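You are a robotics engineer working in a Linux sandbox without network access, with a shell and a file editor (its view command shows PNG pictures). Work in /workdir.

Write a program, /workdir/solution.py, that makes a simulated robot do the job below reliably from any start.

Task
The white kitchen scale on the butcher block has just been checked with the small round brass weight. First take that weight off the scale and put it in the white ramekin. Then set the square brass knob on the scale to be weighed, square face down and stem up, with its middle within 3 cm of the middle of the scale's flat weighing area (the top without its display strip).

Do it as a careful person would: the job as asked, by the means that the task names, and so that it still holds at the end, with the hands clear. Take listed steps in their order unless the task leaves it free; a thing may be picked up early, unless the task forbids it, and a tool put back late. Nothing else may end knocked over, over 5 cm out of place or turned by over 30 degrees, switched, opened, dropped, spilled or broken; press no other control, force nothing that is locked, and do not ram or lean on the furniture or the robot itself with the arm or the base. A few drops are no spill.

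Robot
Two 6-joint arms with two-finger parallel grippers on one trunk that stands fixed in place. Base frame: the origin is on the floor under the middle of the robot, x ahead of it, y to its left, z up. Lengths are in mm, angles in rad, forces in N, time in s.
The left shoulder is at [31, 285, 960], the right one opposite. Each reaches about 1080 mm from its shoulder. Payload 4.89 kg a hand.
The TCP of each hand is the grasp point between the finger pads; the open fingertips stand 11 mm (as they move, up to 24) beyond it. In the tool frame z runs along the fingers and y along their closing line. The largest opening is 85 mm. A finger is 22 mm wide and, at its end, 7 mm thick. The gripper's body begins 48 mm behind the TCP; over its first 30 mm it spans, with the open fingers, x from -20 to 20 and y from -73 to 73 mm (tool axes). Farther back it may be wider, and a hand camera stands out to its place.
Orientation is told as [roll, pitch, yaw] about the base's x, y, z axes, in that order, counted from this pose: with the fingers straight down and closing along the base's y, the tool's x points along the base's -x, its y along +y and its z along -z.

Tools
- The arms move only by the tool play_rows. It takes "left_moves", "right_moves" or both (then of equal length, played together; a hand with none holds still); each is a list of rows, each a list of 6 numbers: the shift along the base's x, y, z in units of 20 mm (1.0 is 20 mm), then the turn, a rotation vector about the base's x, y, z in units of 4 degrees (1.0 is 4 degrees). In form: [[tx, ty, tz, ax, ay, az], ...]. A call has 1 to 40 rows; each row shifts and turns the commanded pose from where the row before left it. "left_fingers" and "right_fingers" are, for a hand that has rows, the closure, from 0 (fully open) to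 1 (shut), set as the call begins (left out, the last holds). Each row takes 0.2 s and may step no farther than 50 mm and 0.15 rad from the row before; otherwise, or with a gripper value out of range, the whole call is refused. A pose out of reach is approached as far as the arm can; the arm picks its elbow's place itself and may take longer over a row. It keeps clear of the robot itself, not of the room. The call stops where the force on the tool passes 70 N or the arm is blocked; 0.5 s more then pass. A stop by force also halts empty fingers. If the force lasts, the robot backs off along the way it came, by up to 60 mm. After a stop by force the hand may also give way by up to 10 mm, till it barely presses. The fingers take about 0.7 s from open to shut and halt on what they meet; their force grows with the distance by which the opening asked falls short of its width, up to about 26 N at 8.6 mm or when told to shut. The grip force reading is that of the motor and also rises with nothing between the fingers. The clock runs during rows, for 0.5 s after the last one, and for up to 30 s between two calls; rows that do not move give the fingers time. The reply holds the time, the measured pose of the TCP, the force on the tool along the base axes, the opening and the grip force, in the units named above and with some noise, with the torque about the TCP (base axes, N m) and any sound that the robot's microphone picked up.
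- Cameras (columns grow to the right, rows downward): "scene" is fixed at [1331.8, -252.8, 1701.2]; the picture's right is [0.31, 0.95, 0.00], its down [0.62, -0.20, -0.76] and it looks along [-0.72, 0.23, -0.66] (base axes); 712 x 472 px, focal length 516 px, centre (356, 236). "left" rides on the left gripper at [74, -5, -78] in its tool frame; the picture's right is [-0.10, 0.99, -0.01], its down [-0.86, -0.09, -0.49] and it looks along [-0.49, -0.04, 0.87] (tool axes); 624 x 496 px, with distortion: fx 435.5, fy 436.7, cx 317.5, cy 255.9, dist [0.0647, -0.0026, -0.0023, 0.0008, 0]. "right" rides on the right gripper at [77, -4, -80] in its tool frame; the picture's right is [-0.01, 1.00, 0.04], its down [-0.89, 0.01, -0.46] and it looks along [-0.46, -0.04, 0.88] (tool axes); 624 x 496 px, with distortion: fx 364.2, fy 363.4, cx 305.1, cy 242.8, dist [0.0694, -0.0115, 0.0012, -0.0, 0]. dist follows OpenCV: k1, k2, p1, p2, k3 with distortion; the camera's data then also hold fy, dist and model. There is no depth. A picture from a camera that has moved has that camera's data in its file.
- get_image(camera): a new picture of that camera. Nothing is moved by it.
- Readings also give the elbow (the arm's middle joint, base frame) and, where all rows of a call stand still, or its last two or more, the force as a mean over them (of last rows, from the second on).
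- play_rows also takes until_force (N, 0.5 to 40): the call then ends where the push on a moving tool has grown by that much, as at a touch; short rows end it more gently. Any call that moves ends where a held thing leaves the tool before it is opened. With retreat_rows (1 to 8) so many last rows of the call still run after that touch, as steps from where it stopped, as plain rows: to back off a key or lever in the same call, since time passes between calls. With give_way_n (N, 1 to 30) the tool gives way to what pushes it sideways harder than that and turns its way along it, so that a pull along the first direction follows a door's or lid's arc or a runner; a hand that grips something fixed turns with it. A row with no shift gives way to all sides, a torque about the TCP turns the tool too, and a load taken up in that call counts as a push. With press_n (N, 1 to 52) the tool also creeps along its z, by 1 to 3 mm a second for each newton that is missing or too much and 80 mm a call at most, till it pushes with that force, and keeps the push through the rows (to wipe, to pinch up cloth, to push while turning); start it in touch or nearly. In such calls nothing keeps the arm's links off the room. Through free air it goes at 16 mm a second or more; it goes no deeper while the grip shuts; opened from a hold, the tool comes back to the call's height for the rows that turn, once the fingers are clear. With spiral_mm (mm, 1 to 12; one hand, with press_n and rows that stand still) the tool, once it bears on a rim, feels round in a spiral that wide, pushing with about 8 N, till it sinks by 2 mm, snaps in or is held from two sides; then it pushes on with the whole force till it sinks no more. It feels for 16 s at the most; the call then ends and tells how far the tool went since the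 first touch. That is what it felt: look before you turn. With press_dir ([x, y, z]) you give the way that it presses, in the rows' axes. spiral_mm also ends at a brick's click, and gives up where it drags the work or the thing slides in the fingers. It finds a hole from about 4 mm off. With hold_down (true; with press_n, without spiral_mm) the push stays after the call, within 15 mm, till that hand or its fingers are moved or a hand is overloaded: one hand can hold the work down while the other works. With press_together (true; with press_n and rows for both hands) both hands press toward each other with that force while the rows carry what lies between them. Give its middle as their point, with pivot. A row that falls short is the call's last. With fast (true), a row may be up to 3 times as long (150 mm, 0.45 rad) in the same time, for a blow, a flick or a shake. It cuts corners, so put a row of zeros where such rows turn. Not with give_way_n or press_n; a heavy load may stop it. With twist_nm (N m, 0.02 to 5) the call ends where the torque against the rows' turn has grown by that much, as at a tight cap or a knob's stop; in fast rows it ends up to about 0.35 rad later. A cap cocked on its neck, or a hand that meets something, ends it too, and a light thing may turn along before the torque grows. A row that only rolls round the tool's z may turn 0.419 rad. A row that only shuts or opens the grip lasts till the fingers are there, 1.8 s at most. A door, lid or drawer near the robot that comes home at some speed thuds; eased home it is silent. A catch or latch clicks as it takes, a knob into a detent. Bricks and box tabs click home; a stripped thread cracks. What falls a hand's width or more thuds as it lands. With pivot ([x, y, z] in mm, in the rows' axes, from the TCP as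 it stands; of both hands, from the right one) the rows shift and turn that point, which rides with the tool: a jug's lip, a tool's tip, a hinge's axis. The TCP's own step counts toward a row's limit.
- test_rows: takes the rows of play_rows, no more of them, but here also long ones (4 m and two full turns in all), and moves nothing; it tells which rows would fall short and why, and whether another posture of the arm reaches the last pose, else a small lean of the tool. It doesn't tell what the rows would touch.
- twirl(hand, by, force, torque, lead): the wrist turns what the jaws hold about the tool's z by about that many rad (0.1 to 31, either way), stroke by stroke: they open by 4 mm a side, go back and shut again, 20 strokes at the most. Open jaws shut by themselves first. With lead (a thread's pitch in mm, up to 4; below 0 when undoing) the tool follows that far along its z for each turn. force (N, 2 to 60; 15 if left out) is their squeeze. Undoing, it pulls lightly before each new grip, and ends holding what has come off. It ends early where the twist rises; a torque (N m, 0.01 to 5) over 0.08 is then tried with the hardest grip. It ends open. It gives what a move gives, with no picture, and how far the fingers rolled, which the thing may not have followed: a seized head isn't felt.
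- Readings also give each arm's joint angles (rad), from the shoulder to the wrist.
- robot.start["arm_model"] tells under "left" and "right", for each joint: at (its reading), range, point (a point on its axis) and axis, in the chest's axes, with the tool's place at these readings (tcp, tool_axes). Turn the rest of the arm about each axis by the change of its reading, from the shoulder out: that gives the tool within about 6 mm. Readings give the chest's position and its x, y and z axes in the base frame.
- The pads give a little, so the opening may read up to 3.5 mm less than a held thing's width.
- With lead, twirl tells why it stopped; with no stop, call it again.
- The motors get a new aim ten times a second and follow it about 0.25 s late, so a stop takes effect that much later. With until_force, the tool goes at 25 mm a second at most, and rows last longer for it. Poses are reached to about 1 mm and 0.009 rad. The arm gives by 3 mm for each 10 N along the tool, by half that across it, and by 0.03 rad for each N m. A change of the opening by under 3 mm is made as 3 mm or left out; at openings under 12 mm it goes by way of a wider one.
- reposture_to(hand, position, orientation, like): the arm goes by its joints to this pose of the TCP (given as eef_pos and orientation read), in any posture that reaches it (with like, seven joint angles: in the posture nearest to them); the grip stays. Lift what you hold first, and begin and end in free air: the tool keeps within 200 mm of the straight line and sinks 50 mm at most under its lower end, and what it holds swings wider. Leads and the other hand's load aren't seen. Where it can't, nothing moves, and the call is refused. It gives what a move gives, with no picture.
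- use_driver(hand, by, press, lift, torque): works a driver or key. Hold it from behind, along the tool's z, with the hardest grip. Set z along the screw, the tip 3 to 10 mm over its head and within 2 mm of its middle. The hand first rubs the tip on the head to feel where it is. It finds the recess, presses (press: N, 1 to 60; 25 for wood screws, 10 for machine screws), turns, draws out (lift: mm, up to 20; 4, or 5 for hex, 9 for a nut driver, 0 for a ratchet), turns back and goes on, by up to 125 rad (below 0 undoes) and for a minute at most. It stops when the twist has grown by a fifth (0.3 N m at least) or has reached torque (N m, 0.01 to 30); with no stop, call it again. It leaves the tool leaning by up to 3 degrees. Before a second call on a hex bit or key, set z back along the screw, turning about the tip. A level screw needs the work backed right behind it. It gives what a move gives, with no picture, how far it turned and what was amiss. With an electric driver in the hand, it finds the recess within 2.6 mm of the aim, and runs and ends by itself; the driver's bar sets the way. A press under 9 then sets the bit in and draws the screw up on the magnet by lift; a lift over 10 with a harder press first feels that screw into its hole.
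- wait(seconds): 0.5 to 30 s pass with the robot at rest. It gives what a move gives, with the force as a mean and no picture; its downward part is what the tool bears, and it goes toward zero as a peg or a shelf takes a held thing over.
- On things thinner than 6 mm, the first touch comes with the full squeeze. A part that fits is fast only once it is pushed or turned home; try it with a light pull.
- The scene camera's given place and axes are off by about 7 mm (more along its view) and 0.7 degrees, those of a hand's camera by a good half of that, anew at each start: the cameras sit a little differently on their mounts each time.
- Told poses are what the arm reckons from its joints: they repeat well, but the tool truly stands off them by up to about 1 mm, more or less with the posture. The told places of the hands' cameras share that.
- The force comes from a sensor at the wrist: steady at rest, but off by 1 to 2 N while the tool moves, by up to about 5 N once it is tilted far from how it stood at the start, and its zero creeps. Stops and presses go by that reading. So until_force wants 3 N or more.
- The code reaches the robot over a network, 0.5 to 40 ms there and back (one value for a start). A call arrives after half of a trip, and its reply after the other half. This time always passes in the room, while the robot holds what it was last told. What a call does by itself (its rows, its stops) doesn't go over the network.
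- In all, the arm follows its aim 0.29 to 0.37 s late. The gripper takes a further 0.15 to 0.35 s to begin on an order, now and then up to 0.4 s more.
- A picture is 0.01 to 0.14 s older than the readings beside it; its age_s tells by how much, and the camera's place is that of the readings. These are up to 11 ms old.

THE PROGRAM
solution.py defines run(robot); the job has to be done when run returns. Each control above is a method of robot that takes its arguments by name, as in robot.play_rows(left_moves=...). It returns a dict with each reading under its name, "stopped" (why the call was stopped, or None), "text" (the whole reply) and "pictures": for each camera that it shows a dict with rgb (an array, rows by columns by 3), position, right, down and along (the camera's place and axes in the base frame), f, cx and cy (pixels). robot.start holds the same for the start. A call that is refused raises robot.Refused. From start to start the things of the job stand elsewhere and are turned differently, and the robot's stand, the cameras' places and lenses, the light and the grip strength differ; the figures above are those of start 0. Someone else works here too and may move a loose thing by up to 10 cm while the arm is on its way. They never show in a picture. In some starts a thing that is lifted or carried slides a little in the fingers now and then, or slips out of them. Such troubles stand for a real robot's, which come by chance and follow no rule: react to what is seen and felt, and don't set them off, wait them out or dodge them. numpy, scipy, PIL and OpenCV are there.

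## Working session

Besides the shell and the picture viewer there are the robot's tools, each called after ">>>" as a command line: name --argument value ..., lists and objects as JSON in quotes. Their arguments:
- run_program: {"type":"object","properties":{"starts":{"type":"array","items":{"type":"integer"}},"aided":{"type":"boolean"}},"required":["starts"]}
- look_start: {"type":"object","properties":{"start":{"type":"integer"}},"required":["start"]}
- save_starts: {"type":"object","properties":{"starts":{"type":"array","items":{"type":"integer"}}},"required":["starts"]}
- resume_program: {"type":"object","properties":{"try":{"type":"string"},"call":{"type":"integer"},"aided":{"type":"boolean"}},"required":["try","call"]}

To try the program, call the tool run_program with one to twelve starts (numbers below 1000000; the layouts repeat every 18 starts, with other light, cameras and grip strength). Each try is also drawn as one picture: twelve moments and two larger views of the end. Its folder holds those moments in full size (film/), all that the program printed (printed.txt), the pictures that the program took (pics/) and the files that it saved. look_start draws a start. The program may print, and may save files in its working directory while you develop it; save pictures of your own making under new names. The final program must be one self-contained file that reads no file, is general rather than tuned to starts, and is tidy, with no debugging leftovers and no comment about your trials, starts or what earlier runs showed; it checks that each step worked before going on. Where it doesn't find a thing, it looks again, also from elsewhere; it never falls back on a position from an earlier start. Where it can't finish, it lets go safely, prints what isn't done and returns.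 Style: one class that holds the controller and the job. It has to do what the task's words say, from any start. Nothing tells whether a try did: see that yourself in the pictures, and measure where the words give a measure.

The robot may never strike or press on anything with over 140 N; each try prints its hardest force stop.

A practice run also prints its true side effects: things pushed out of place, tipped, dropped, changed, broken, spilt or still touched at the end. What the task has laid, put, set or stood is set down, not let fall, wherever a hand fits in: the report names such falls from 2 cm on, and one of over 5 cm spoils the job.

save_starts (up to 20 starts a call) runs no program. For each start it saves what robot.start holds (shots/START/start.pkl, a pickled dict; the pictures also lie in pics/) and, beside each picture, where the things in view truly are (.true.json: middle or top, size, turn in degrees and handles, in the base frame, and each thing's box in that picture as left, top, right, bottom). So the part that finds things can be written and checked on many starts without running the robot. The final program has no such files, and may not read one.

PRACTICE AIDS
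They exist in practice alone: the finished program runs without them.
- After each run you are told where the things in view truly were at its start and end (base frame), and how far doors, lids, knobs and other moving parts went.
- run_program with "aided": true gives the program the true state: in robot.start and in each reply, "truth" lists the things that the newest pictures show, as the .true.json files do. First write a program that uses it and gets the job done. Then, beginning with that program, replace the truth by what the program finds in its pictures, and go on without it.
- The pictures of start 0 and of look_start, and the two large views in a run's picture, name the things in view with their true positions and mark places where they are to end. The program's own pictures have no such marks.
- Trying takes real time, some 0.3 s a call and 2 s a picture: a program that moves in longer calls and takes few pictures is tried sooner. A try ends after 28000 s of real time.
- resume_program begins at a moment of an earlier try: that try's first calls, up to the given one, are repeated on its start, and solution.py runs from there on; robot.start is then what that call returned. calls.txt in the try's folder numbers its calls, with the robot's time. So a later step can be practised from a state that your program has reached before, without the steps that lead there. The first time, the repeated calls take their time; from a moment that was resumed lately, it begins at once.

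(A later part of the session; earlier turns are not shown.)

>>> run_program --starts '[13,19]' --aided true

```text
start 13: the program ran to its end; ended at 76 s after 46 calls; force stops 0; side effects: none; picture: runs/007_start13/film.png
truly, at the start (base frame, mm): small brass weight middle [948.0, -11.0, 1054.0], turned 58.0 degrees; ramekin middle [739.0, 345.0, 1051.0], turned -137.0 degrees; square brass knob middle [839.0, -177.0, 1045.0], turned 73.0 degrees; kitchen scale pan top [854.0, -42.0, 1049.0], turned 71.0 degrees
truly, at the end (base frame, mm): small brass weight middle [744.0, 344.0, 1043.0], turned 81.0 degrees; ramekin middle [739.0, 345.0, 1051.0], turned -137.0 degrees; square brass knob middle [855.0, -43.0, 1063.0], turned 81.0 degrees; kitchen scale pan top [854.0, -42.0, 1049.0], turned 71.0 degrees
truly, parts that move: right front burner knob turns from 0 (shut) to 160 (open) degrees: -0 at the start, -0 to -0 on the way, -0 at the end; right rear burner knob turns from 0 (shut) to 160 (open) degrees: -0 at the start, -0 to -0 on the way, -0 at the end; middle burner knob turns from 0 (shut) to 160 (open) degrees: -0 at the start, -0 to -0 on the way, -0 at the end; kitchen scale tare button slides from 0 (shut) to 2 (open) mm: -0 at the start, -0 to -0 on the way, -0 at the end; microwave door turns from 0 (shut) to 88 (open) degrees: 0 at the start, 0 to 0 on the way, 0 at the end; microwave time dial turns from 0 (shut) to 240 (open) degrees: -0 at the start, -0 to -0 on the way, -0 at the end; microwave stop button slides from 0 (shut) to 2 (open) mm: -0 at the start, -0 to -0 on the way, -0 at the end; microwave start button slides from 0 (shut) to 2 (open) mm: -0 at the start, -0 to -0 on the way, -0 at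 the end
5. ] F [0.2, 0.0, 1.4] open 33.6 27.8 q 1.649,2.742 slack 265 stopped in row 11 (left hand): the force on the tool changed by as much as was asked; the  []
  fingers 40.2 0.1 [0.1, 0.0, 0.5]
  44.3 left [ 728.  348. 1117.] err [ 0.2  0.1 -0.7] F [-0.3, 0.4, -0.4] open 40.2 0.0 q 1.588,2.733 slack 244  []
  45.6 left [ 702.  347. 1150.] err [-0.2 -0.9  0.2] F [-0.4, -0.2, 0.6] open 85.0 0.1 q 1.672,2.733 slack 267  []
{'name': 'small brass weight', 'centre': [744.0, 344.0, 1043.0], 'size': [34.0, 34.0, 11.0], 'yaw': 81.0, 'tilt': 0, 'foot_top_z': [1038.0, 1049.0]} [ 744.37068853  343.42918095 1038.        ]
  48.1 left [ 390.  420. 1270.] err [-0.4  0.1  0.5] F [0.1, -0.5, -0.3] open 85.0 0.0 q 1.538,2.548 slack 229  []
knob right 15
  51.8 right [ 791. -203. 1156.] err [ 0.2  0.5 -0.7] F [0.3, 0.1, 0.6] open 85.0 0.0 q 1.306,2.751 slack 167  []
  53.4 right [ 826. -184. 1109.] err [-0.4  0.   0.7] F [0.4, 0.3, 0.6] open 36.4 0.0 q 0.948,2.779 slack 91  []
  57.5 right [ 836. -178. 1066.] err [ 0.5 -0.2 -0.9] F [0.3, -0.1, 1.1] open 36.4 0.1 q 1.012,2.782 slack 102  []
  fingers 11.9 27.6 [0.2, 0.1, 1.0]
  61.1 right [ 836. -178. 1099.] err [ 0.5 -0.2  0.3] F [0.1, 0.1, -0.4] open 11.9 28.3 q 0.93,2.782 slack 86  []
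{'name': 'square brass knob', 'centre': [839.0, -178.0, 1080.0], 'size': [38.0, 38.0, 29.0], 'yaw': 73.0, 'tilt': 0, 'foot_top_z': [1065.0, 1094.0], 'handles': [[839.0, -178.0, 1069.0]]}
  63.5 right [ 852.  -44. 1099.] err [-1.   0.9 -0.1] F [0.3, 0.1, 0.5] open 11.9 28.0 q 0.539,2.801 slack 29  []
{'name': 'square brass knob', 'centre': [853.0, -42.0, 1079.0], 'size': [38.0, 38.0, 29.0], 'yaw': 81.0, 'tilt': 0, 'foot_top_z': [1065.0, 1094.0], 'handles': [[853.0, -42.0, 1069.0]]}
  67.1 right [ 852.  -44. 1079.] err [ 0.8 -0.9  4. ] F [0.2, 0.1, 1.2] open 11.9 27.5 q 0.595,2.8 slack 38 stopped in row 15 (right hand): the force on the tool changed by as much as was asked; the []
  fingers 33.6 0.1 [0.1, 0.1, 0.8]
  70.7 right [ 845.  -48. 1137.] err [0.  0.1 0.1] F [0.2, 0.5, 0.0] open 33.6 0.0 q 0.424,2.798 slack 18  []
  72.8 right [ 809.  -82. 1154.] err [0.1 0.  0.1] F [0.5, 0.5, 0.6] open 85.0 0.0 q 1.082,2.773 slack 117  []
{'name': 'square brass knob', 'centre': [855.0, -43.0, 1063.0], 'size': [38.0, 38.0, 29.0], 'yaw': 81.0, 'tilt': 0, 'foot_top_z': [1049.0, 1078.0], 'handles': [[855.0, -43.0, 1053.0]]} [ 854.  -42. 1049.]
  76.3 right [ 390. -420. 1270.] err [ 0.3 -0.1 -0.5] F [-0.1, -0.1, 0.2] open 85.0 0.1 q 1.541,2.543 slack 229  []

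start 19: the program ran to its end; ended at 76 s after 44 calls; force stops 0; side effects: none; picture: runs/007_start19/film.png
truly, at the start (base frame, mm): small brass weight middle [850.0, 135.0, 1050.0], turned -67.0 degrees; ramekin middle [704.0, 348.0, 1047.0], turned -16.0 degrees; square brass knob middle [1022.0, -241.0, 1041.0], turned 125.0 degrees; kitchen scale pan top [869.0, 73.0, 1044.0], turned 74.0 degrees
truly, at the end (base frame, mm): small brass weight middle [705.0, 348.0, 1039.0], turned -53.0 degrees; ramekin middle [704.0, 348.0, 1047.0], turned -16.0 degrees; square brass knob middle [869.0, 74.0, 1059.0], turned 145.0 degrees; kitchen scale pan top [869.0, 73.0, 1044.0], turned 74.0 degrees
truly, parts that move: right front burner knob turns from 0 (shut) to 160 (open) degrees: -0 at the start, -0 to -0 on the way, -0 at the end; right rear burner knob turns from 0 (shut) to 160 (open) degrees: -0 at the start, -0 to -0 on the way, -0 at the end; kitchen scale tare button slides from 0 (shut) to 2 (open) mm: -0 at the start, -0 to -0 on the way, -0 at the end; microwave door turns from 0 (shut) to 88 (open) degrees: 0 at the start, 0 to 0 on the way, 0 at the end; microwave time dial turns from 0 (shut) to 240 (open) degrees: -0 at the start, -0 to -0 on the way, -0 at the end
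 5.7] F [0.5, 0.1, 0.2] open 33.6 22.5 q 1.45,2.751 slack 209 stopped in row 10 (left hand): the force on the tool changed by as much as was asked; the  []
  fingers 40.3 0.2 [0.1, 0.1, -0.1]
  40.6 left [ 702.  349. 1113.] err [-1.   0.9 -0.4] F [0.3, 0.3, -0.4] open 40.3 0.1 q 1.347,2.747 slack 177  []
  42.3 left [ 647.  377. 1141.] err [ 0.5 -0.6 -0.4] F [1.0, 0.0, -0.2] open 85.3 0.0 q 1.824,2.651 slack 316  []
{'name': 'small brass weight', 'centre': [705.0, 348.0, 1039.0], 'size': [34.0, 34.0, 11.0], 'yaw': -53.0, 'tilt': 0, 'foot_top_z': [1033.0, 1044.0]} [ 705.00725646  347.70394468 1033.        ]
  44.7 left [ 390.  420. 1270.] err [ 0.7 -0.1 -0.2] F [0.1, -0.4, -0.4] open 85.3 0.0 q 1.534,2.545 slack 229  []
knob right 35
  49.2 right [ 977. -261. 1158.] err [ 0.2  0.2 -0.2] F [0.0, 1.5, 0.3] open 85.3 0.0 q 0.414,2.8 slack 18  []
  50.6 right [ 991. -253. 1097.] err [-0.7 -0.5  0.4] F [0.5, 1.7, 0.0] open 36.3 0.0 q 0.705,2.829 slack 49  []
  54.7 right [1015. -244. 1060.] err [0.7 0.8 0. ] F [0.2, 2.6, 1.1] open 36.3 0.1 q 0.606,2.84 slack 38  []
  fingers 12.0 21.8 [0.0, 2.2, 0.9]
  58.2 right [1015. -244. 1093.] err [-0.3 -0.4  0.2] F [0.4, 1.3, -0.6] open 12.0 22.1 q 0.51,2.836 slack 27  []
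{'name': 'square brass knob', 'centre': [1021.0, -241.0, 1074.0], 'size': [38.0, 38.0, 29.0], 'yaw': 125.0, 'tilt': 1, 'foot_top_z': [1060.0, 1089.0], 'handles': [[1021.0, -241.0, 1064.0]]}
  62.7 right [ 863.   68. 1093.] err [ 0.6 -1.1  0.5] F [0.2, 0.7, -0.3] open 12.0 21.8 q 0.738,2.829 slack 56  []
{'name': 'square brass knob', 'centre': [869.0, 72.0, 1075.0], 'size': [38.0, 38.0, 29.0], 'yaw': 146.0, 'tilt': 1, 'foot_top_z': [1060.0, 1089.0], 'handles': [[868.0, 72.0, 1064.0]]}
  66.1 right [ 863.   68. 1073.] err [0.6 0.3 5. ] F [0.1, 1.5, 1.0] open 12.0 22.0 q 0.782,2.833 slack 63 stopped in row 14 (right hand): the force on the tool changed by as much as was asked; the []
  fingers 34.0 0.1 [0.0, 1.4, -0.2]
  69.9 right [ 850.   57. 1128.] err [ 0.4  0.3 -0.7] F [-0.1, 1.3, -0.1] open 34.0 0.1 q 0.766,2.826 slack 58  []
  71.9 right [ 834.   30. 1157.] err [-0.9  0.2  0.3] F [-0.6, 1.6, -0.4] open 84.8 0.0 q 0.705,2.782 slack 50  []
{'name': 'square brass knob', 'centre': [869.0, 74.0, 1059.0], 'size': [38.0, 38.0, 29.0], 'yaw': 145.0, 'tilt': 0, 'foot_top_z': [1044.0, 1073.0], 'handles': [[869.0, 74.0, 1048.0]]} [ 869.   73. 1044.]
  75.9 right [ 390. -420. 1270.] err [ 0.9  1.  -0.4] F [0.8, 0.3, 0.6] open 84.8 0.1 q 1.536,2.555 slack 229  []
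```

>>> run_program --starts '[36,2,3,5,6,7,8,9,10,11,12,16]' --aided true

```text
start 36: the program ran to its end; ended at 89 s after 57 calls; force stops 0; side effects: none; picture: runs/008_start36/film.png
truly, at the start (base frame, mm): small brass weight middle [958.0, -25.0, 1048.0], turned -17.0 degrees; ramekin middle [723.0, 90.0, 1045.0], turned 75.0 degrees; square brass knob middle [752.0, -136.0, 1039.0], turned -25.0 degrees; kitchen scale pan top [947.0, -80.0, 1042.0], turned 71.0 degrees
truly, at the end (base frame, mm): small brass weight middle [726.0, 96.0, 1037.0], turned 5.0 degrees; ramekin middle [723.0, 90.0, 1045.0], turned 75.0 degrees; square brass knob middle [947.0, -79.0, 1057.0], turned -25.0 degrees; kitchen scale pan top [947.0, -80.0, 1042.0], turned 71.0 degrees
truly, parts that move: microwave door turns from 0 (shut) to 88 (open) degrees: 0 at the start, 0 to 0 on the way, 0 at the end; kitchen scale tare button slides from 0 (shut) to 2 (open) mm: -0 at the start, -0 to -0 on the way, -0 at the end; microwave stop button slides from 0 (shut) to 2 (open) mm: -0 at the start, -0 to -0 on the way, -0 at the end; right front burner knob turns from 0 (shut) to 160 (open) degrees: -0 at the start, -0 to -0 on the way, -0 at the end
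2, 0.2, 0.4] open 85.2 0.1 q 1.548,2.749 slack 234  []
  55.1 right [ 728. -151. 1098.] err [-0.3  0.2 -0.2] F [0.0, 0.9, 0.6] open 36.3 0.2 q 1.562,2.756 slack 236  []
  59.0 right [ 747. -139. 1059.] err [ 0.5 -0.1 -0.1] F [-0.2, 0.6, 0.3] open 36.3 0.0 q 1.557,2.77 slack 235  []
  fingers 11.5 27.9 [-0.3, 0.9, 0.5]
  62.5 right [ 747. -139. 1092.] err [-0.1  0.   0.3] F [0.5, 0.7, -0.3] open 0.0 22.9 q 1.503,2.761 slack 219 stopped in row 5 (right hand): the held thing left the tool; the commanded pose is now the []
{'name': 'square brass knob', 'centre': [750.0, -136.0, 1039.0], 'size': [38.0, 38.0, 29.0], 'yaw': -23.0, 'tilt': 0, 'foot_top_z': [1024.0, 1053.0], 'handles': [[750.0, -136.0, 1028.0]]}
LOST
knob right 30
  64.0 right [ 687. -173. 1153.] err [ 0.6  0.1 -0.1] F [0.6, 0.3, -0.1] open 85.2 0.0 q 1.583,2.745 slack 243  []
  66.1 right [ 726. -151. 1098.] err [-0.3 -0.3  0.1] F [0.2, 0.9, 0.1] open 36.3 0.0 q 1.564,2.756 slack 237  []
  70.2 right [ 745. -139. 1059.] err [0.1 0.3 1. ] F [0.0, 1.0, 0.3] open 36.3 0.2 q 1.564,2.763 slack 237  []
  fingers 11.5 27.5 [-0.1, 1.2, 0.4]
  73.9 right [ 745. -139. 1092.] err [-0.1  0.2 -0.4] F [0.0, 0.8, -0.8] open 11.5 27.3 q 1.508,2.765 slack 221  []
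{'name': 'square brass knob', 'centre': [750.0, -135.0, 1070.0], 'size': [38.0, 38.0, 29.0], 'yaw': -23.0, 'tilt': 0, 'foot_top_z': [1056.0, 1085.0], 'handles': [[750.0, -135.0, 1060.0]]}
  76.9 right [ 942.  -83. 1092.] err [-0.1  0.2 -0.4] F [0.5, 0.5, -0.6] open 11.5 27.7 q 0.578,2.822 slack 34  []
{'name': 'square brass knob', 'centre': [946.0, -79.0, 1071.0], 'size': [38.0, 38.0, 29.0], 'yaw': -25.0, 'tilt': 1, 'foot_top_z': [1056.0, 1085.0], 'handles': [[946.0, -79.0, 1060.0]]}
  80.0 right [ 942.  -83. 1072.] err [ 0.2 -0.   5.8] F [0.0, 0.7, 0.7] open 11.5 28.1 q 0.623,2.82 slack 41 stopped in row 13 (right hand): the force on the tool changed by as much as was asked; the []
  fingers 34.1 0.0 [0.2, 0.9, 0.2]
  83.6 right [ 929.  -91. 1128.] err [-0.2 -0.1  0.4] F [0.4, 0.8, -0.3] open 34.1 0.1 q 0.572,2.817 slack 33  []
  85.5 right [ 883. -100. 1151.] err [-0.4  0.6 -0.6] F [0.3, 1.3, 0.1] open 85.2 0.0 q 0.808,2.822 slack 64  []
{'name': 'square brass knob', 'centre': [947.0, -79.0, 1057.0], 'size': [38.0, 38.0, 29.0], 'yaw': -25.0, 'tilt': 0, 'foot_top_z': [1042.0, 1071.0], 'handles': [[947.0, -79.0, 1046.0]]} [ 947.  -80. 1042.]
  89.1 right [ 390. -420. 1270.] err [ 0.6 -0.1 -0.3] F [0.4, 0.6, -0.1] open 85.2 0.1 q 1.536,2.552 slack 229  []

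start 2: the program ran to its end; ended at 74 s after 44 calls; force stops 0; side effects: none; picture: runs/008_start2/film.png
truly, at the start (base frame, mm): small brass weight middle [805.0, -35.0, 1061.0], turned 100.0 degrees; ramekin middle [883.0, 311.0, 1058.0], turned 80.0 degrees; square brass knob middle [671.0, -391.0, 1052.0], turned 81.0 degrees; kitchen scale pan top [819.0, -92.0, 1055.0], turned 101.0 degrees; microwave door middle [624.0, -176.0, 870.0], turned to 0.0 degrees (shut 0.0, open 88.0)
truly, at the end (base frame, mm): small brass weight middle [886.0, 309.0, 1050.0], turned 127.0 degrees; ramekin middle [883.0, 311.0, 1058.0], turned 80.0 degrees; square brass knob middle [819.0, -91.0, 1070.0], turned 101.0 degrees; kitchen scale pan top [819.0, -92.0, 1055.0], turned 101.0 degrees
truly, parts that move: microwave door turns from 0 (shut) to 88 (open) degrees: 0 at the start, 0 to 0 on the way, 0 at the end; right front burner knob turns from 0 (shut) to 160 (open) degrees: -0 at the start, -0 to -0 on the way, -0 at the end; microwave time dial turns from 0 (shut) to 240 (open) degrees: -0 at the start, -0 to -0 on the way, -0 at the end; kitchen scale tare button slides from 0 (shut) to 2 (open) mm: -0 at the start, -0 to -0 on the way, -0 at the end; right rear burner knob turns from 0 (shut) to 160 (open) degrees: -0 at the start, -0 to -0 on the way, -0 at the end; middle burner knob turns from 0 (shut) to 160 (open) degrees: -0 at the start, -0 to -0 on the way, -0 at the end; microwave stop button slides from 0 (shut) to 2 (open) mm: -0 at the start, -0 to -0 on the way, -0 at the end; microwave start button slides from 0 (shut) to 2 (open) mm: -0 at the start, -0 to -0 on the way, -0 at the end
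.3] open 33.6 43.6 q 0.915,2.789 slack 86 stopped in row 11 (left hand): the force on the tool changed by as much as was asked; the  []
  fingers 40.0 0.1 [-0.4, -0.9, 0.9]
  42.2 left [ 876.  313. 1124.] err [ 0.2 -0.1 -0.6] F [-0.2, -0.8, 0.5] open 40.0 0.0 q 0.806,2.786 slack 65  []
  43.6 left [ 823.  327. 1148.] err [-0.1 -0.3  0.7] F [0.5, -1.2, 1.3] open 85.3 0.3 q 1.299,2.766 slack 166  []
{'name': 'small brass weight', 'centre': [886.0, 309.0, 1050.0], 'size': [34.0, 34.0, 11.0], 'yaw': 127.0, 'tilt': 0, 'foot_top_z': [1044.0, 1055.0]} [ 886.06592118  310.031051   1044.        ]
  46.7 left [ 390.  420. 1270.] err [ 0.2  0.7 -1.2] F [0.2, -0.9, 0.5] open 85.3 0.1 q 1.541,2.548 slack 229  []
knob right 5
  49.2 right [ 626. -378. 1169.] err [-0.1  0.3 -0.2] F [-1.0, -0.2, 0.6] open 85.3 0.1 q 1.812,2.691 slack 313  []
  50.9 right [ 666. -392. 1115.] err [-0.8  0.3  0.6] F [0.1, 0.0, 0.4] open 36.0 0.0 q 1.459,2.731 slack 207  []
  54.9 right [ 670. -391. 1070.] err [ 0.5 -1.4  0.4] F [0.1, -0.3, 0.6] open 36.0 0.1 q 1.543,2.726 slack 231  []
  fingers 11.9 43.9 [-0.1, -0.9, 1.0]
  58.5 right [ 670. -391. 1103.] err [-0.1  0.1  0. ] F [-0.6, -0.2, -1.2] open 11.9 43.4 q 1.475,2.735 slack 211  []
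{'name': 'square brass knob', 'centre': [671.0, -390.0, 1085.0], 'size': [38.0, 38.0, 29.0], 'yaw': 80.0, 'tilt': 0, 'foot_top_z': [1070.0, 1099.0], 'handles': [[671.0, -390.0, 1074.0]]}
  62.8 right [ 818.  -93. 1103.] err [-0.7  0.5 -0.1] F [-0.4, -0.1, -0.4] open 11.9 43.9 q 0.506,2.803 slack 27  []
{'name': 'square brass knob', 'centre': [818.0, -91.0, 1084.0], 'size': [38.0, 38.0, 29.0], 'yaw': 101.0, 'tilt': 0, 'foot_top_z': [1070.0, 1099.0], 'handles': [[818.0, -91.0, 1074.0]]}
  66.0 right [ 818.  -93. 1083.] err [0.7 0.6 5.4] F [0.3, -0.1, 1.1] open 11.9 43.5 q 0.579,2.793 slack 37 stopped in row 13 (right hand): the force on the tool changed by as much as was asked; the []
  fingers 34.5 0.0 [0.2, -0.1, 0.4]
  69.5 right [ 816.  -94. 1143.] err [-0.1  0.4  0. ] F [0.1, -0.3, 0.1] open 34.5 0.0 q 0.319,2.791 slack 10  []
  71.2 right [ 774. -105. 1167.] err [-0.5  0.4  0. ] F [0.6, -0.4, 0.4] open 85.3 0.0 q 1.215,2.787 slack 147  []
{'name': 'square brass knob', 'centre': [819.0, -91.0, 1070.0], 'size': [38.0, 38.0, 29.0], 'yaw': 101.0, 'tilt': 0, 'foot_top_z': [1055.0, 1084.0], 'handles': [[819.0, -91.0, 1059.0]]} [ 819.  -92. 1055.]
  74.5 right [ 390. -420. 1270.] err [ 0.8  0.  -0.4] F [0.6, 0.3, 0.2] open 85.3 0.1 q 1.541,2.548 slack 229  []

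start 3: the program ran to its end; ended at 78 s after 48 calls; force stops 0; side effects: none; picture: runs/008_start3/film.png
truly, at the start (base frame, mm): small brass weight middle [790.0, -9.0, 1053.0], turned -66.0 degrees; ramekin middle [943.0, 333.0, 1049.0], turned -149.0 degrees; square brass knob middle [751.0, -259.0, 1044.0], turned -113.0 degrees; kitchen scale pan top [847.0, 23.0, 1047.0], turned 89.0 degrees
truly, at the end (base frame, mm): small brass weight middle [946.0, 332.0, 1042.0], turned -50.0 degrees; ramekin middle [943.0, 333.0, 1049.0], turned -149.0 degrees; square brass knob middle [847.0, 24.0, 1062.0], turned -96.0 degrees; kitchen scale pan top [847.0, 23.0, 1047.0], turned 89.0 degrees
truly, parts that move: kitchen scale tare button slides from 0 (shut) to 2 (open) mm: -0 at the start, -0 to -0 on the way, -0 at the end; microwave door turns from 0 (shut) to 88 (open) degrees: 0 at the start, 0 to 0 on the way, 0 at the end; microwave time dial turns from 0 (shut) to 240 (open) degrees: -0 at the start, -0 to -0 on the way, -0 at the end; microwave stop button slides from 0 (shut) to 2 (open) mm: -0 at the start, -0 to -0 on the way, -0 at the end; microwave start button slides from 0 (shut) to 2 (open) mm: -0 at the start, -0 to -0 on the way, -0 at the end
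 -0.5, 0.6] open 33.3 45.2 q 0.576,2.796 slack 36 stopped in row 10 (left hand): the force on the tool changed by as much as was asked; the  []
  fingers 40.1 0.1 [-0.2, -0.6, 0.0]
  44.2 left [ 936.  335. 1116.] err [-0.7  0.3 -0.4] F [-0.7, -0.3, 0.4] open 40.1 0.0 q 0.436,2.801 slack 18  []
  45.7 left [ 888.  344. 1146.] err [0.8 0.9 0.8] F [0.5, -0.9, 1.3] open 85.3 0.1 q 1.054,2.793 slack 113  []
{'name': 'small brass weight', 'centre': [946.0, 332.0, 1042.0], 'size': [34.0, 34.0, 11.0], 'yaw': -50.0, 'tilt': 0, 'foot_top_z': [1036.0, 1047.0]} [ 946.09663196  332.13420247 1036.        ]
  49.0 left [ 390.  420. 1270.] err [-0.6 -1.  -1.1] F [0.2, -0.2, 0.5] open 85.3 0.1 q 1.543,2.552 slack 229  []
knob right 20
  52.1 right [ 709. -248. 1158.] err [-0.8  0.9 -0.4] F [-0.1, -0.1, -0.5] open 85.3 0.1 q 1.581,2.759 slack 242  []
  54.0 right [ 733. -267. 1106.] err [ 0.1 -0.5 -0.6] F [-0.5, 0.1, 0.0] open 36.4 0.0 q 1.478,2.733 slack 212  []
  57.9 right [ 747. -261. 1064.] err [-0.3 -0.6  0.1] F [0.1, 0.7, 0.1] open 36.4 0.0 q 1.515,2.752 slack 221  []
  fingers 11.9 44.8 [0.2, 0.3, 0.0]
  61.4 right [ 747. -261. 1097.] err [ 0.   0.5 -0.4] F [-0.5, 0.3, -0.8] open 11.9 44.5 q 1.442,2.754 slack 204  []
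{'name': 'square brass knob', 'centre': [751.0, -258.0, 1076.0], 'size': [38.0, 38.0, 29.0], 'yaw': -113.0, 'tilt': 1, 'foot_top_z': [1061.0, 1091.0], 'handles': [[751.0, -258.0, 1065.0]]}
  65.3 right [ 844.   20. 1097.] err [-0.2 -0.9 -0.7] F [-0.4, -0.9, -0.9] open 11.9 44.9 q 0.574,2.803 slack 31  []
{'name': 'square brass knob', 'centre': [847.0, 23.0, 1076.0], 'size': [38.0, 38.0, 29.0], 'yaw': -96.0, 'tilt': 0, 'foot_top_z': [1061.0, 1090.0], 'handles': [[847.0, 23.0, 1065.0]]}
  68.5 right [ 844.   20. 1077.] err [0.  0.1 5.5] F [0.0, -0.7, 0.2] open 11.9 45.0 q 0.609,2.803 slack 40 stopped in row 13 (right hand): the force on the tool changed by as much as was asked; the []
  fingers 34.3 0.1 [0.3, -0.6, -0.3]
  72.0 right [ 836.   14. 1135.] err [-0.6  0.6 -0.7] F [0.0, 0.0, 0.1] open 34.3 0.0 q 0.489,2.8 slack 24  []
  73.8 right [ 804.   11. 1156.] err [ 0.  -0.2  0.6] F [-0.6, 0.0, -0.3] open 85.3 0.0 q 0.902,2.817 slack 83  []
{'name': 'square brass knob', 'centre': [847.0, 24.0, 1062.0], 'size': [38.0, 38.0, 29.0], 'yaw': -96.0, 'tilt': 0, 'foot_top_z': [1047.0, 1076.0], 'handles': [[847.0, 24.0, 1051.0]]} [ 847.   23. 1047.]
  77.5 right [ 390. -420. 1270.] err [ 0.7  0.7 -0.1] F [0.2, 0.5, 0.1] open 85.3 0.0 q 1.539,2.552 slack 229  []

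start 5: the program ran to its end; ended at 79 s after 48 calls; force stops 0; side effects: none; picture: runs/008_start5/film.png
truly, at the start (base frame, mm): small brass weight middle [883.0, -33.0, 1045.0], turned -137.0 degrees; ramekin middle [972.0, 135.0, 1042.0], turned -33.0 degrees; square brass knob middle [952.0, -244.0, 1036.0], turned -108.0 degrees; kitchen scale pan top [899.0, -67.0, 1040.0], turned 74.0 degrees
truly, at the end (base frame, mm): small brass weight middle [982.0, 130.0, 1034.0], turned -123.0 degrees; ramekin middle [972.0, 136.0, 1042.0], turned -31.0 degrees; square brass knob middle [900.0, -68.0, 1054.0], turned -96.0 degrees; kitchen scale pan top [899.0, -67.0, 1040.0], turned 74.0 degrees
truly, parts that move: kitchen scale tare button slides from 0 (shut) to 2 (open) mm: -0 at the start, -0 to -0 on the way, -0 at the end; microwave door turns from 0 (shut) to 88 (open) degrees: 0 at the start, 0 to 0 on the way, 0 at the end; microwave time dial turns from 0 (shut) to 240 (open) degrees: -0 at the start, -0 to -0 on the way, -0 at the end; microwave stop button slides from 0 (shut) to 2 (open) mm: -0 at the start, -0 to -0 on the way, -0 at the end
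-0.2, 1.2] open 33.5 31.9 q 0.911,2.866 slack 85 stopped in row 10 (left hand): the force on the tool changed by as much as was asked; the  []
  fingers 39.3 0.1 [0.5, -0.8, 3.0]
  44.0 left [ 956.  143. 1101.] err [-0.1  0.4 -1.7] F [-0.4, -0.7, 0.4] open 40.4 0.2 q 0.951,2.857 slack 90  []
  46.0 left [ 927.  145. 1137.] err [ 0.1 -0.4  0.4] F [-0.1, -0.2, 0.0] open 84.8 0.0 q 0.695,2.819 slack 47  []
{'name': 'small brass weight', 'centre': [982.0, 130.0, 1034.0], 'size': [34.0, 34.0, 11.0], 'yaw': -123.0, 'tilt': 0, 'foot_top_z': [1029.0, 1040.0]} [ 982.65748942  129.48475573 1029.        ]
  49.7 left [ 390.  420. 1270.] err [-0.4  0.5 -0.1] F [0.0, 0.0, -0.2] open 84.8 0.0 q 1.538,2.541 slack 229  []
knob right 20
  53.8 right [ 912. -265. 1149.] err [-0.5  0.3  0.2] F [0.3, 0.3, -0.4] open 85.2 0.0 q 0.894,2.779 slack 80  []
  55.7 right [ 934. -251. 1099.] err [0.  0.2 0.2] F [1.0, -0.1, -0.5] open 36.4 0.0 q 0.621,2.801 slack 39  []
  59.8 right [ 948. -245. 1057.] err [ 0.4 -1.7 -1.1] F [-0.5, 0.0, 0.0] open 36.4 0.0 q 0.648,2.806 slack 42  []
  fingers 12.0 31.4 [0.0, -0.3, 0.6]
  63.4 right [ 948. -245. 1090.] err [-0.5  0.8  1. ] F [0.4, -0.6, -0.9] open 12.0 32.0 q 0.534,2.808 slack 29  []
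{'name': 'square brass knob', 'centre': [952.0, -243.0, 1071.0], 'size': [38.0, 38.0, 29.0], 'yaw': -108.0, 'tilt': 0, 'foot_top_z': [1057.0, 1086.0], 'handles': [[952.0, -243.0, 1061.0]]}
  66.3 right [ 896.  -69. 1090.] err [ 0.5 -0.6 -0.1] F [0.8, -0.2, -0.6] open 12.0 32.4 q 0.525,2.8 slack 28  []
{'name': 'square brass knob', 'centre': [899.0, -68.0, 1070.0], 'size': [38.0, 38.0, 29.0], 'yaw': -96.0, 'tilt': 0, 'foot_top_z': [1055.0, 1085.0], 'handles': [[899.0, -68.0, 1060.0]]}
  69.6 right [ 896.  -69. 1070.] err [ 0.9 -0.7  4.3] F [0.4, -0.3, 0.3] open 12.0 31.3 q 0.579,2.8 slack 36 stopped in row 14 (right hand): the force on the tool changed by as much as was asked; the []
  fingers 33.5 0.0 [0.2, -0.2, 0.1]
  73.1 right [ 887.  -75. 1128.] err [-0.1 -0.1 -0.2] F [0.4, -0.8, -0.7] open 33.5 0.1 q 0.452,2.805 slack 21  []
  75.0 right [ 863. -104. 1147.] err [-0.2 -0.1 -0.2] F [0.7, -0.4, -1.0] open 85.2 0.1 q 0.913,2.779 slack 84  []
{'name': 'square brass knob', 'centre': [900.0, -68.0, 1054.0], 'size': [38.0, 38.0, 29.0], 'yaw': -96.0, 'tilt': 0, 'foot_top_z': [1040.0, 1069.0], 'handles': [[900.0, -68.0, 1044.0]]} [ 899.  -67. 1040.]
  78.5 right [ 390. -420. 1270.] err [-0.3  0.3  0.4] F [0.0, 0.4, 0.4] open 85.2 0.0 q 1.539,2.55 slack 229  []

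start 6: the program ran to its end; ended at 84 s after 55 calls; force stops 0; side effects: none; picture: runs/008_start6/film.png
truly, at the start (base frame, mm): small brass weight middle [763.0, -513.0, 1061.0], turned -151.0 degrees; ramekin middle [853.0, -266.0, 1058.0], turned 124.0 degrees; square brass knob middle [617.0, -684.0, 1052.0], turned -85.0 degrees; kitchen scale pan top [798.0, -497.0, 1056.0], turned 36.0 degrees
truly, at the end (base frame, mm): small brass weight middle [852.0, -266.0, 1050.0], turned -125.0 degrees; ramekin middle [853.0, -266.0, 1058.0], turned 124.0 degrees; square brass knob middle [798.0, -497.0, 1070.0], turned -73.0 degrees; kitchen scale pan top [798.0, -497.0, 1056.0], turned 36.0 degrees; microwave door middle [439.0, -536.0, 871.0], turned to 0.0 degrees (shut 0.0, open 88.0); hex nut middle [685.0, -669.0, 1041.0], turned -53.0 degrees
truly, parts that move: microwave door turns from 0 (shut) to 88 (open) degrees: 0 at the start, 0 to 0 on the way, 0 at the end; kitchen scale tare button slides from 0 (shut) to 2 (open) mm: -0 at the start, -0 to -0 on the way, -0 at the end; right front burner knob turns from 0 (shut) to 160 (open) degrees: -0 at the start, -0 to -0 on the way, -0 at the end; right rear burner knob turns from 0 (shut) to 160 (open) degrees: -0 at the start, -0 to -0 on the way, -0 at the end; middle burner knob turns from 0 (shut) to 160 (open) degrees: -0 at the start, -0 to -0 on the way, -0 at the end
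right [ 617. -684. 1103.] err [-0.4  0.  -0.2] F [-0.3, -0.4, -1.2] open 12.1 32.5 q 1.372,2.738 slack 184  []
{'name': 'square brass knob', 'centre': [617.0, -683.0, 1085.0], 'size': [38.0, 38.0, 29.0], 'yaw': -84.0, 'tilt': 0, 'foot_top_z': [1071.0, 1100.0], 'handles': [[617.0, -683.0, 1075.0]]}
  59.8 right [ 798. -497. 1103.] err [-80.  -83.2  -0.1] F [-0.9, 0.3, 0.1] open 0.0 26.3 q 1.162,2.786 slack 78 stopped in row 8 (right hand): the held thing left the tool; the commanded pose is now the []
{'name': 'square brass knob', 'centre': [690.0, -610.0, 1052.0], 'size': [38.0, 38.0, 29.0], 'yaw': -81.0, 'tilt': 0, 'foot_top_z': [1038.0, 1067.0], 'handles': [[690.0, -610.0, 1042.0]]}
LOST
knob right 0
  61.6 right [ 658. -611. 1168.] err [-0.   0.9  0.3] F [-0.6, -1.0, 0.0] open 85.0 0.1 q 1.674,2.721 slack 270  []
  63.5 right [ 690. -610. 1115.] err [-0.2 -0.2 -0.4] F [-0.5, -0.4, -0.2] open 35.9 0.0 q 1.206,2.756 slack 143  []
  67.3 right [ 690. -610. 1070.] err [ 0.   0.  -0.8] F [-0.4, -0.2, 0.5] open 35.9 0.1 q 1.312,2.766 slack 168  []
  fingers 12.1 33.1 [-1.0, -0.2, 0.5]
  70.5 right [ 690. -610. 1103.] err [-0.2  0.1  0. ] F [-0.2, 0.5, -0.8] open 12.1 32.7 q 1.23,2.759 slack 150  []
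{'name': 'square brass knob', 'centre': [690.0, -609.0, 1086.0], 'size': [38.0, 38.0, 29.0], 'yaw': -80.0, 'tilt': 0, 'foot_top_z': [1072.0, 1101.0], 'handles': [[689.0, -609.0, 1076.0]]}
  72.9 right [ 798. -497. 1103.] err [ 0.3 -0.2 -0.3] F [-0.7, -0.1, -0.4] open 11.7 32.9 q 0.894,2.789 slack 78  []
{'name': 'square brass knob', 'centre': [798.0, -496.0, 1084.0], 'size': [38.0, 38.0, 29.0], 'yaw': -73.0, 'tilt': 0, 'foot_top_z': [1069.0, 1099.0], 'handles': [[798.0, -497.0, 1073.0]]}
  76.1 right [ 798. -497. 1083.] err [ 0.  -0.3  6.2] F [-0.4, 0.2, 0.5] open 11.7 32.8 q 0.916,2.787 slack 89 stopped in row 13 (right hand): the force on the tool changed by as much as was asked; the []
  fingers 33.5 0.1 [-0.3, -0.2, 0.0]
  79.7 right [ 798. -497. 1143.] err [-0.2 -0.4 -0.3] F [-0.6, 0.5, 0.0] open 33.5 0.1 q 0.752,2.789 slack 57  []
  81.5 right [ 761. -491. 1166.] err [0.2 0.3 0.6] F [-0.2, -1.9, 0.4] open 85.0 0.0 q 1.473,2.754 slack 210  []
{'name': 'square brass knob', 'centre': [798.0, -497.0, 1070.0], 'size': [38.0, 38.0, 29.0], 'yaw': -73.0, 'tilt': 0, 'foot_top_z': [1056.0, 1085.0], 'handles': [[798.0, -497.0, 1060.0]]} [ 798. -497. 1056.]
  84.1 right [ 390. -420. 1270.] err [-0.8  0.8 -0.5] F [0.0, -0.1, 0.0] open 85.0 0.0 q 1.541,2.548 slack 229  []

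start 7: the program ran to its end; ended at 75 s after 44 calls; force stops 0; side effects: none; picture: runs/008_start7/film.png
truly, at the start (base frame, mm): small brass weight middle [873.0, -22.0, 1045.0], turned 90.0 degrees; ramekin middle [717.0, 189.0, 1042.0], turned 90.0 degrees; square brass knob middle [938.0, -192.0, 1036.0], turned 18.0 degrees; kitchen scale pan top [795.0, 30.0, 1039.0], turned 95.0 degrees
truly, at the end (base frame, mm): small brass weight middle [720.0, 193.0, 1034.0], turned 107.0 degrees; ramekin middle [717.0, 189.0, 1042.0], turned 90.0 degrees; square brass knob middle [796.0, 31.0, 1054.0], turned 35.0 degrees; kitchen scale pan top [795.0, 30.0, 1039.0], turned 95.0 degrees
truly, parts that move: kitchen scale tare button slides from 0 (shut) to 2 (open) mm: -0 at the start, -0 to -0 on the way, -0 at the end; microwave door turns from 0 (shut) to 88 (open) degrees: 0 at the start, 0 to 0 on the way, 0 at the end; microwave time dial turns from 0 (shut) to 240 (open) degrees: -0 at the start, -0 to -0 on the way, -0 at the end; microwave stop button slides from 0 (shut) to 2 (open) mm: -0 at the start, -0 to -0 on the way, -0 at the end; microwave start button slides from 0 (shut) to 2 (open) mm: -0 at the start, -0 to -0 on the way, -0 at the end; right front burner knob turns from 0 (shut) to 160 (open) degrees: -0 at the start, -0 to -0 on the way, -0 at the end
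0.2 0.2 4.8] F [0.6, 1.6, 0.8] open 33.6 43.8 q 0.709,2.801 slack 52 stopped in row 10 (right hand): the force on the tool changed by as much as was asked; the []
  fingers 39.9 0.0 [0.5, 1.8, 0.0]
  40.8 right [ 711.  181. 1108.] err [-0.1 -0.6 -0.3] F [0.7, 1.9, -0.1] open 39.9 0.0 q 0.618,2.796 slack 38  []
  42.6 right [ 702.  162. 1141.] err [-0.2  0.1  0.5] F [0.7, 2.9, -0.5] open 85.0 0.0 q 0.915,2.798 slack 83  []
{'name': 'small brass weight', 'centre': [720.0, 193.0, 1034.0], 'size': [34.0, 34.0, 11.0], 'yaw': 107.0, 'tilt': 0, 'foot_top_z': [1028.0, 1039.0]} [ 719.63864582  192.48049594 1028.        ]
  46.5 right [ 390. -420. 1270.] err [-0.7  0.7 -0.9] F [-0.1, 0.5, -0.5] open 85.0 0.2 q 1.541,2.548 slack 229  []
knob right 20
  50.7 right [ 912. -201. 1154.] err [ 0.5 -0.1  0.4] F [0.5, 2.2, 0.7] open 85.0 0.0 q 0.806,2.798 slack 65  []
  52.5 right [ 920. -200. 1098.] err [ 0.7 -0.5  0.6] F [0.0, 1.1, 0.3] open 36.0 0.0 q 0.63,2.8 slack 41  []
  56.6 right [ 934. -194. 1056.] err [-1.  -0.2 -0.8] F [0.0, 1.4, 0.6] open 36.0 0.0 q 0.667,2.806 slack 44  []
  fingers 11.9 44.1 [0.0, 1.4, 0.4]
  59.8 right [ 934. -194. 1089.] err [-0.  -0.6 -0.2] F [0.4, 1.7, -0.8] open 11.9 44.6 q 0.553,2.806 slack 31  []
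{'name': 'square brass knob', 'centre': [939.0, -192.0, 1070.0], 'size': [38.0, 38.0, 29.0], 'yaw': 18.0, 'tilt': 0, 'foot_top_z': [1055.0, 1084.0], 'handles': [[939.0, -192.0, 1059.0]]}
  63.5 right [ 792.   27. 1089.] err [-0.3  0.1  0.1] F [0.8, 1.4, -0.6] open 11.9 44.2 q 0.846,2.793 slack 73  []
{'name': 'square brass knob', 'centre': [796.0, 31.0, 1070.0], 'size': [38.0, 38.0, 29.0], 'yaw': 35.0, 'tilt': 0, 'foot_top_z': [1055.0, 1084.0], 'handles': [[796.0, 31.0, 1059.0]]}
  66.8 right [ 792.   27. 1069.] err [0.4 0.1 4.3] F [0.8, 1.5, 0.4] open 11.9 43.8 q 0.888,2.793 slack 81 stopped in row 14 (right hand): the force on the tool changed by as much as was asked; the []
  fingers 34.3 0.0 [0.5, 1.6, 0.4]
  70.2 right [ 784.   20. 1127.] err [-0.3 -0.4 -0.2] F [0.6, 1.9, -0.4] open 34.3 0.0 q 0.806,2.798 slack 64  []
  72.0 right [ 772.    4. 1152.] err [-0.9 -0.2  0.5] F [1.0, 2.8, 0.4] open 85.0 0.0 q 1.066,2.782 slack 112  []
{'name': 'square brass knob', 'centre': [796.0, 31.0, 1054.0], 'size': [38.0, 38.0, 29.0], 'yaw': 35.0, 'tilt': 0, 'foot_top_z': [1039.0, 1068.0], 'handles': [[796.0, 31.0, 1043.0]]} [ 795.   30. 1039.]
  75.5 right [ 390. -420. 1270.] err [0.7 0.7 0.1] F [0.0, 0.9, 0.0] open 85.0 0.0 q 1.539,2.546 slack 229  []

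start 8: the program ran to its end; ended at 77 s after 44 calls; force stops 0; side effects: none; picture: runs/008_start8/film.png
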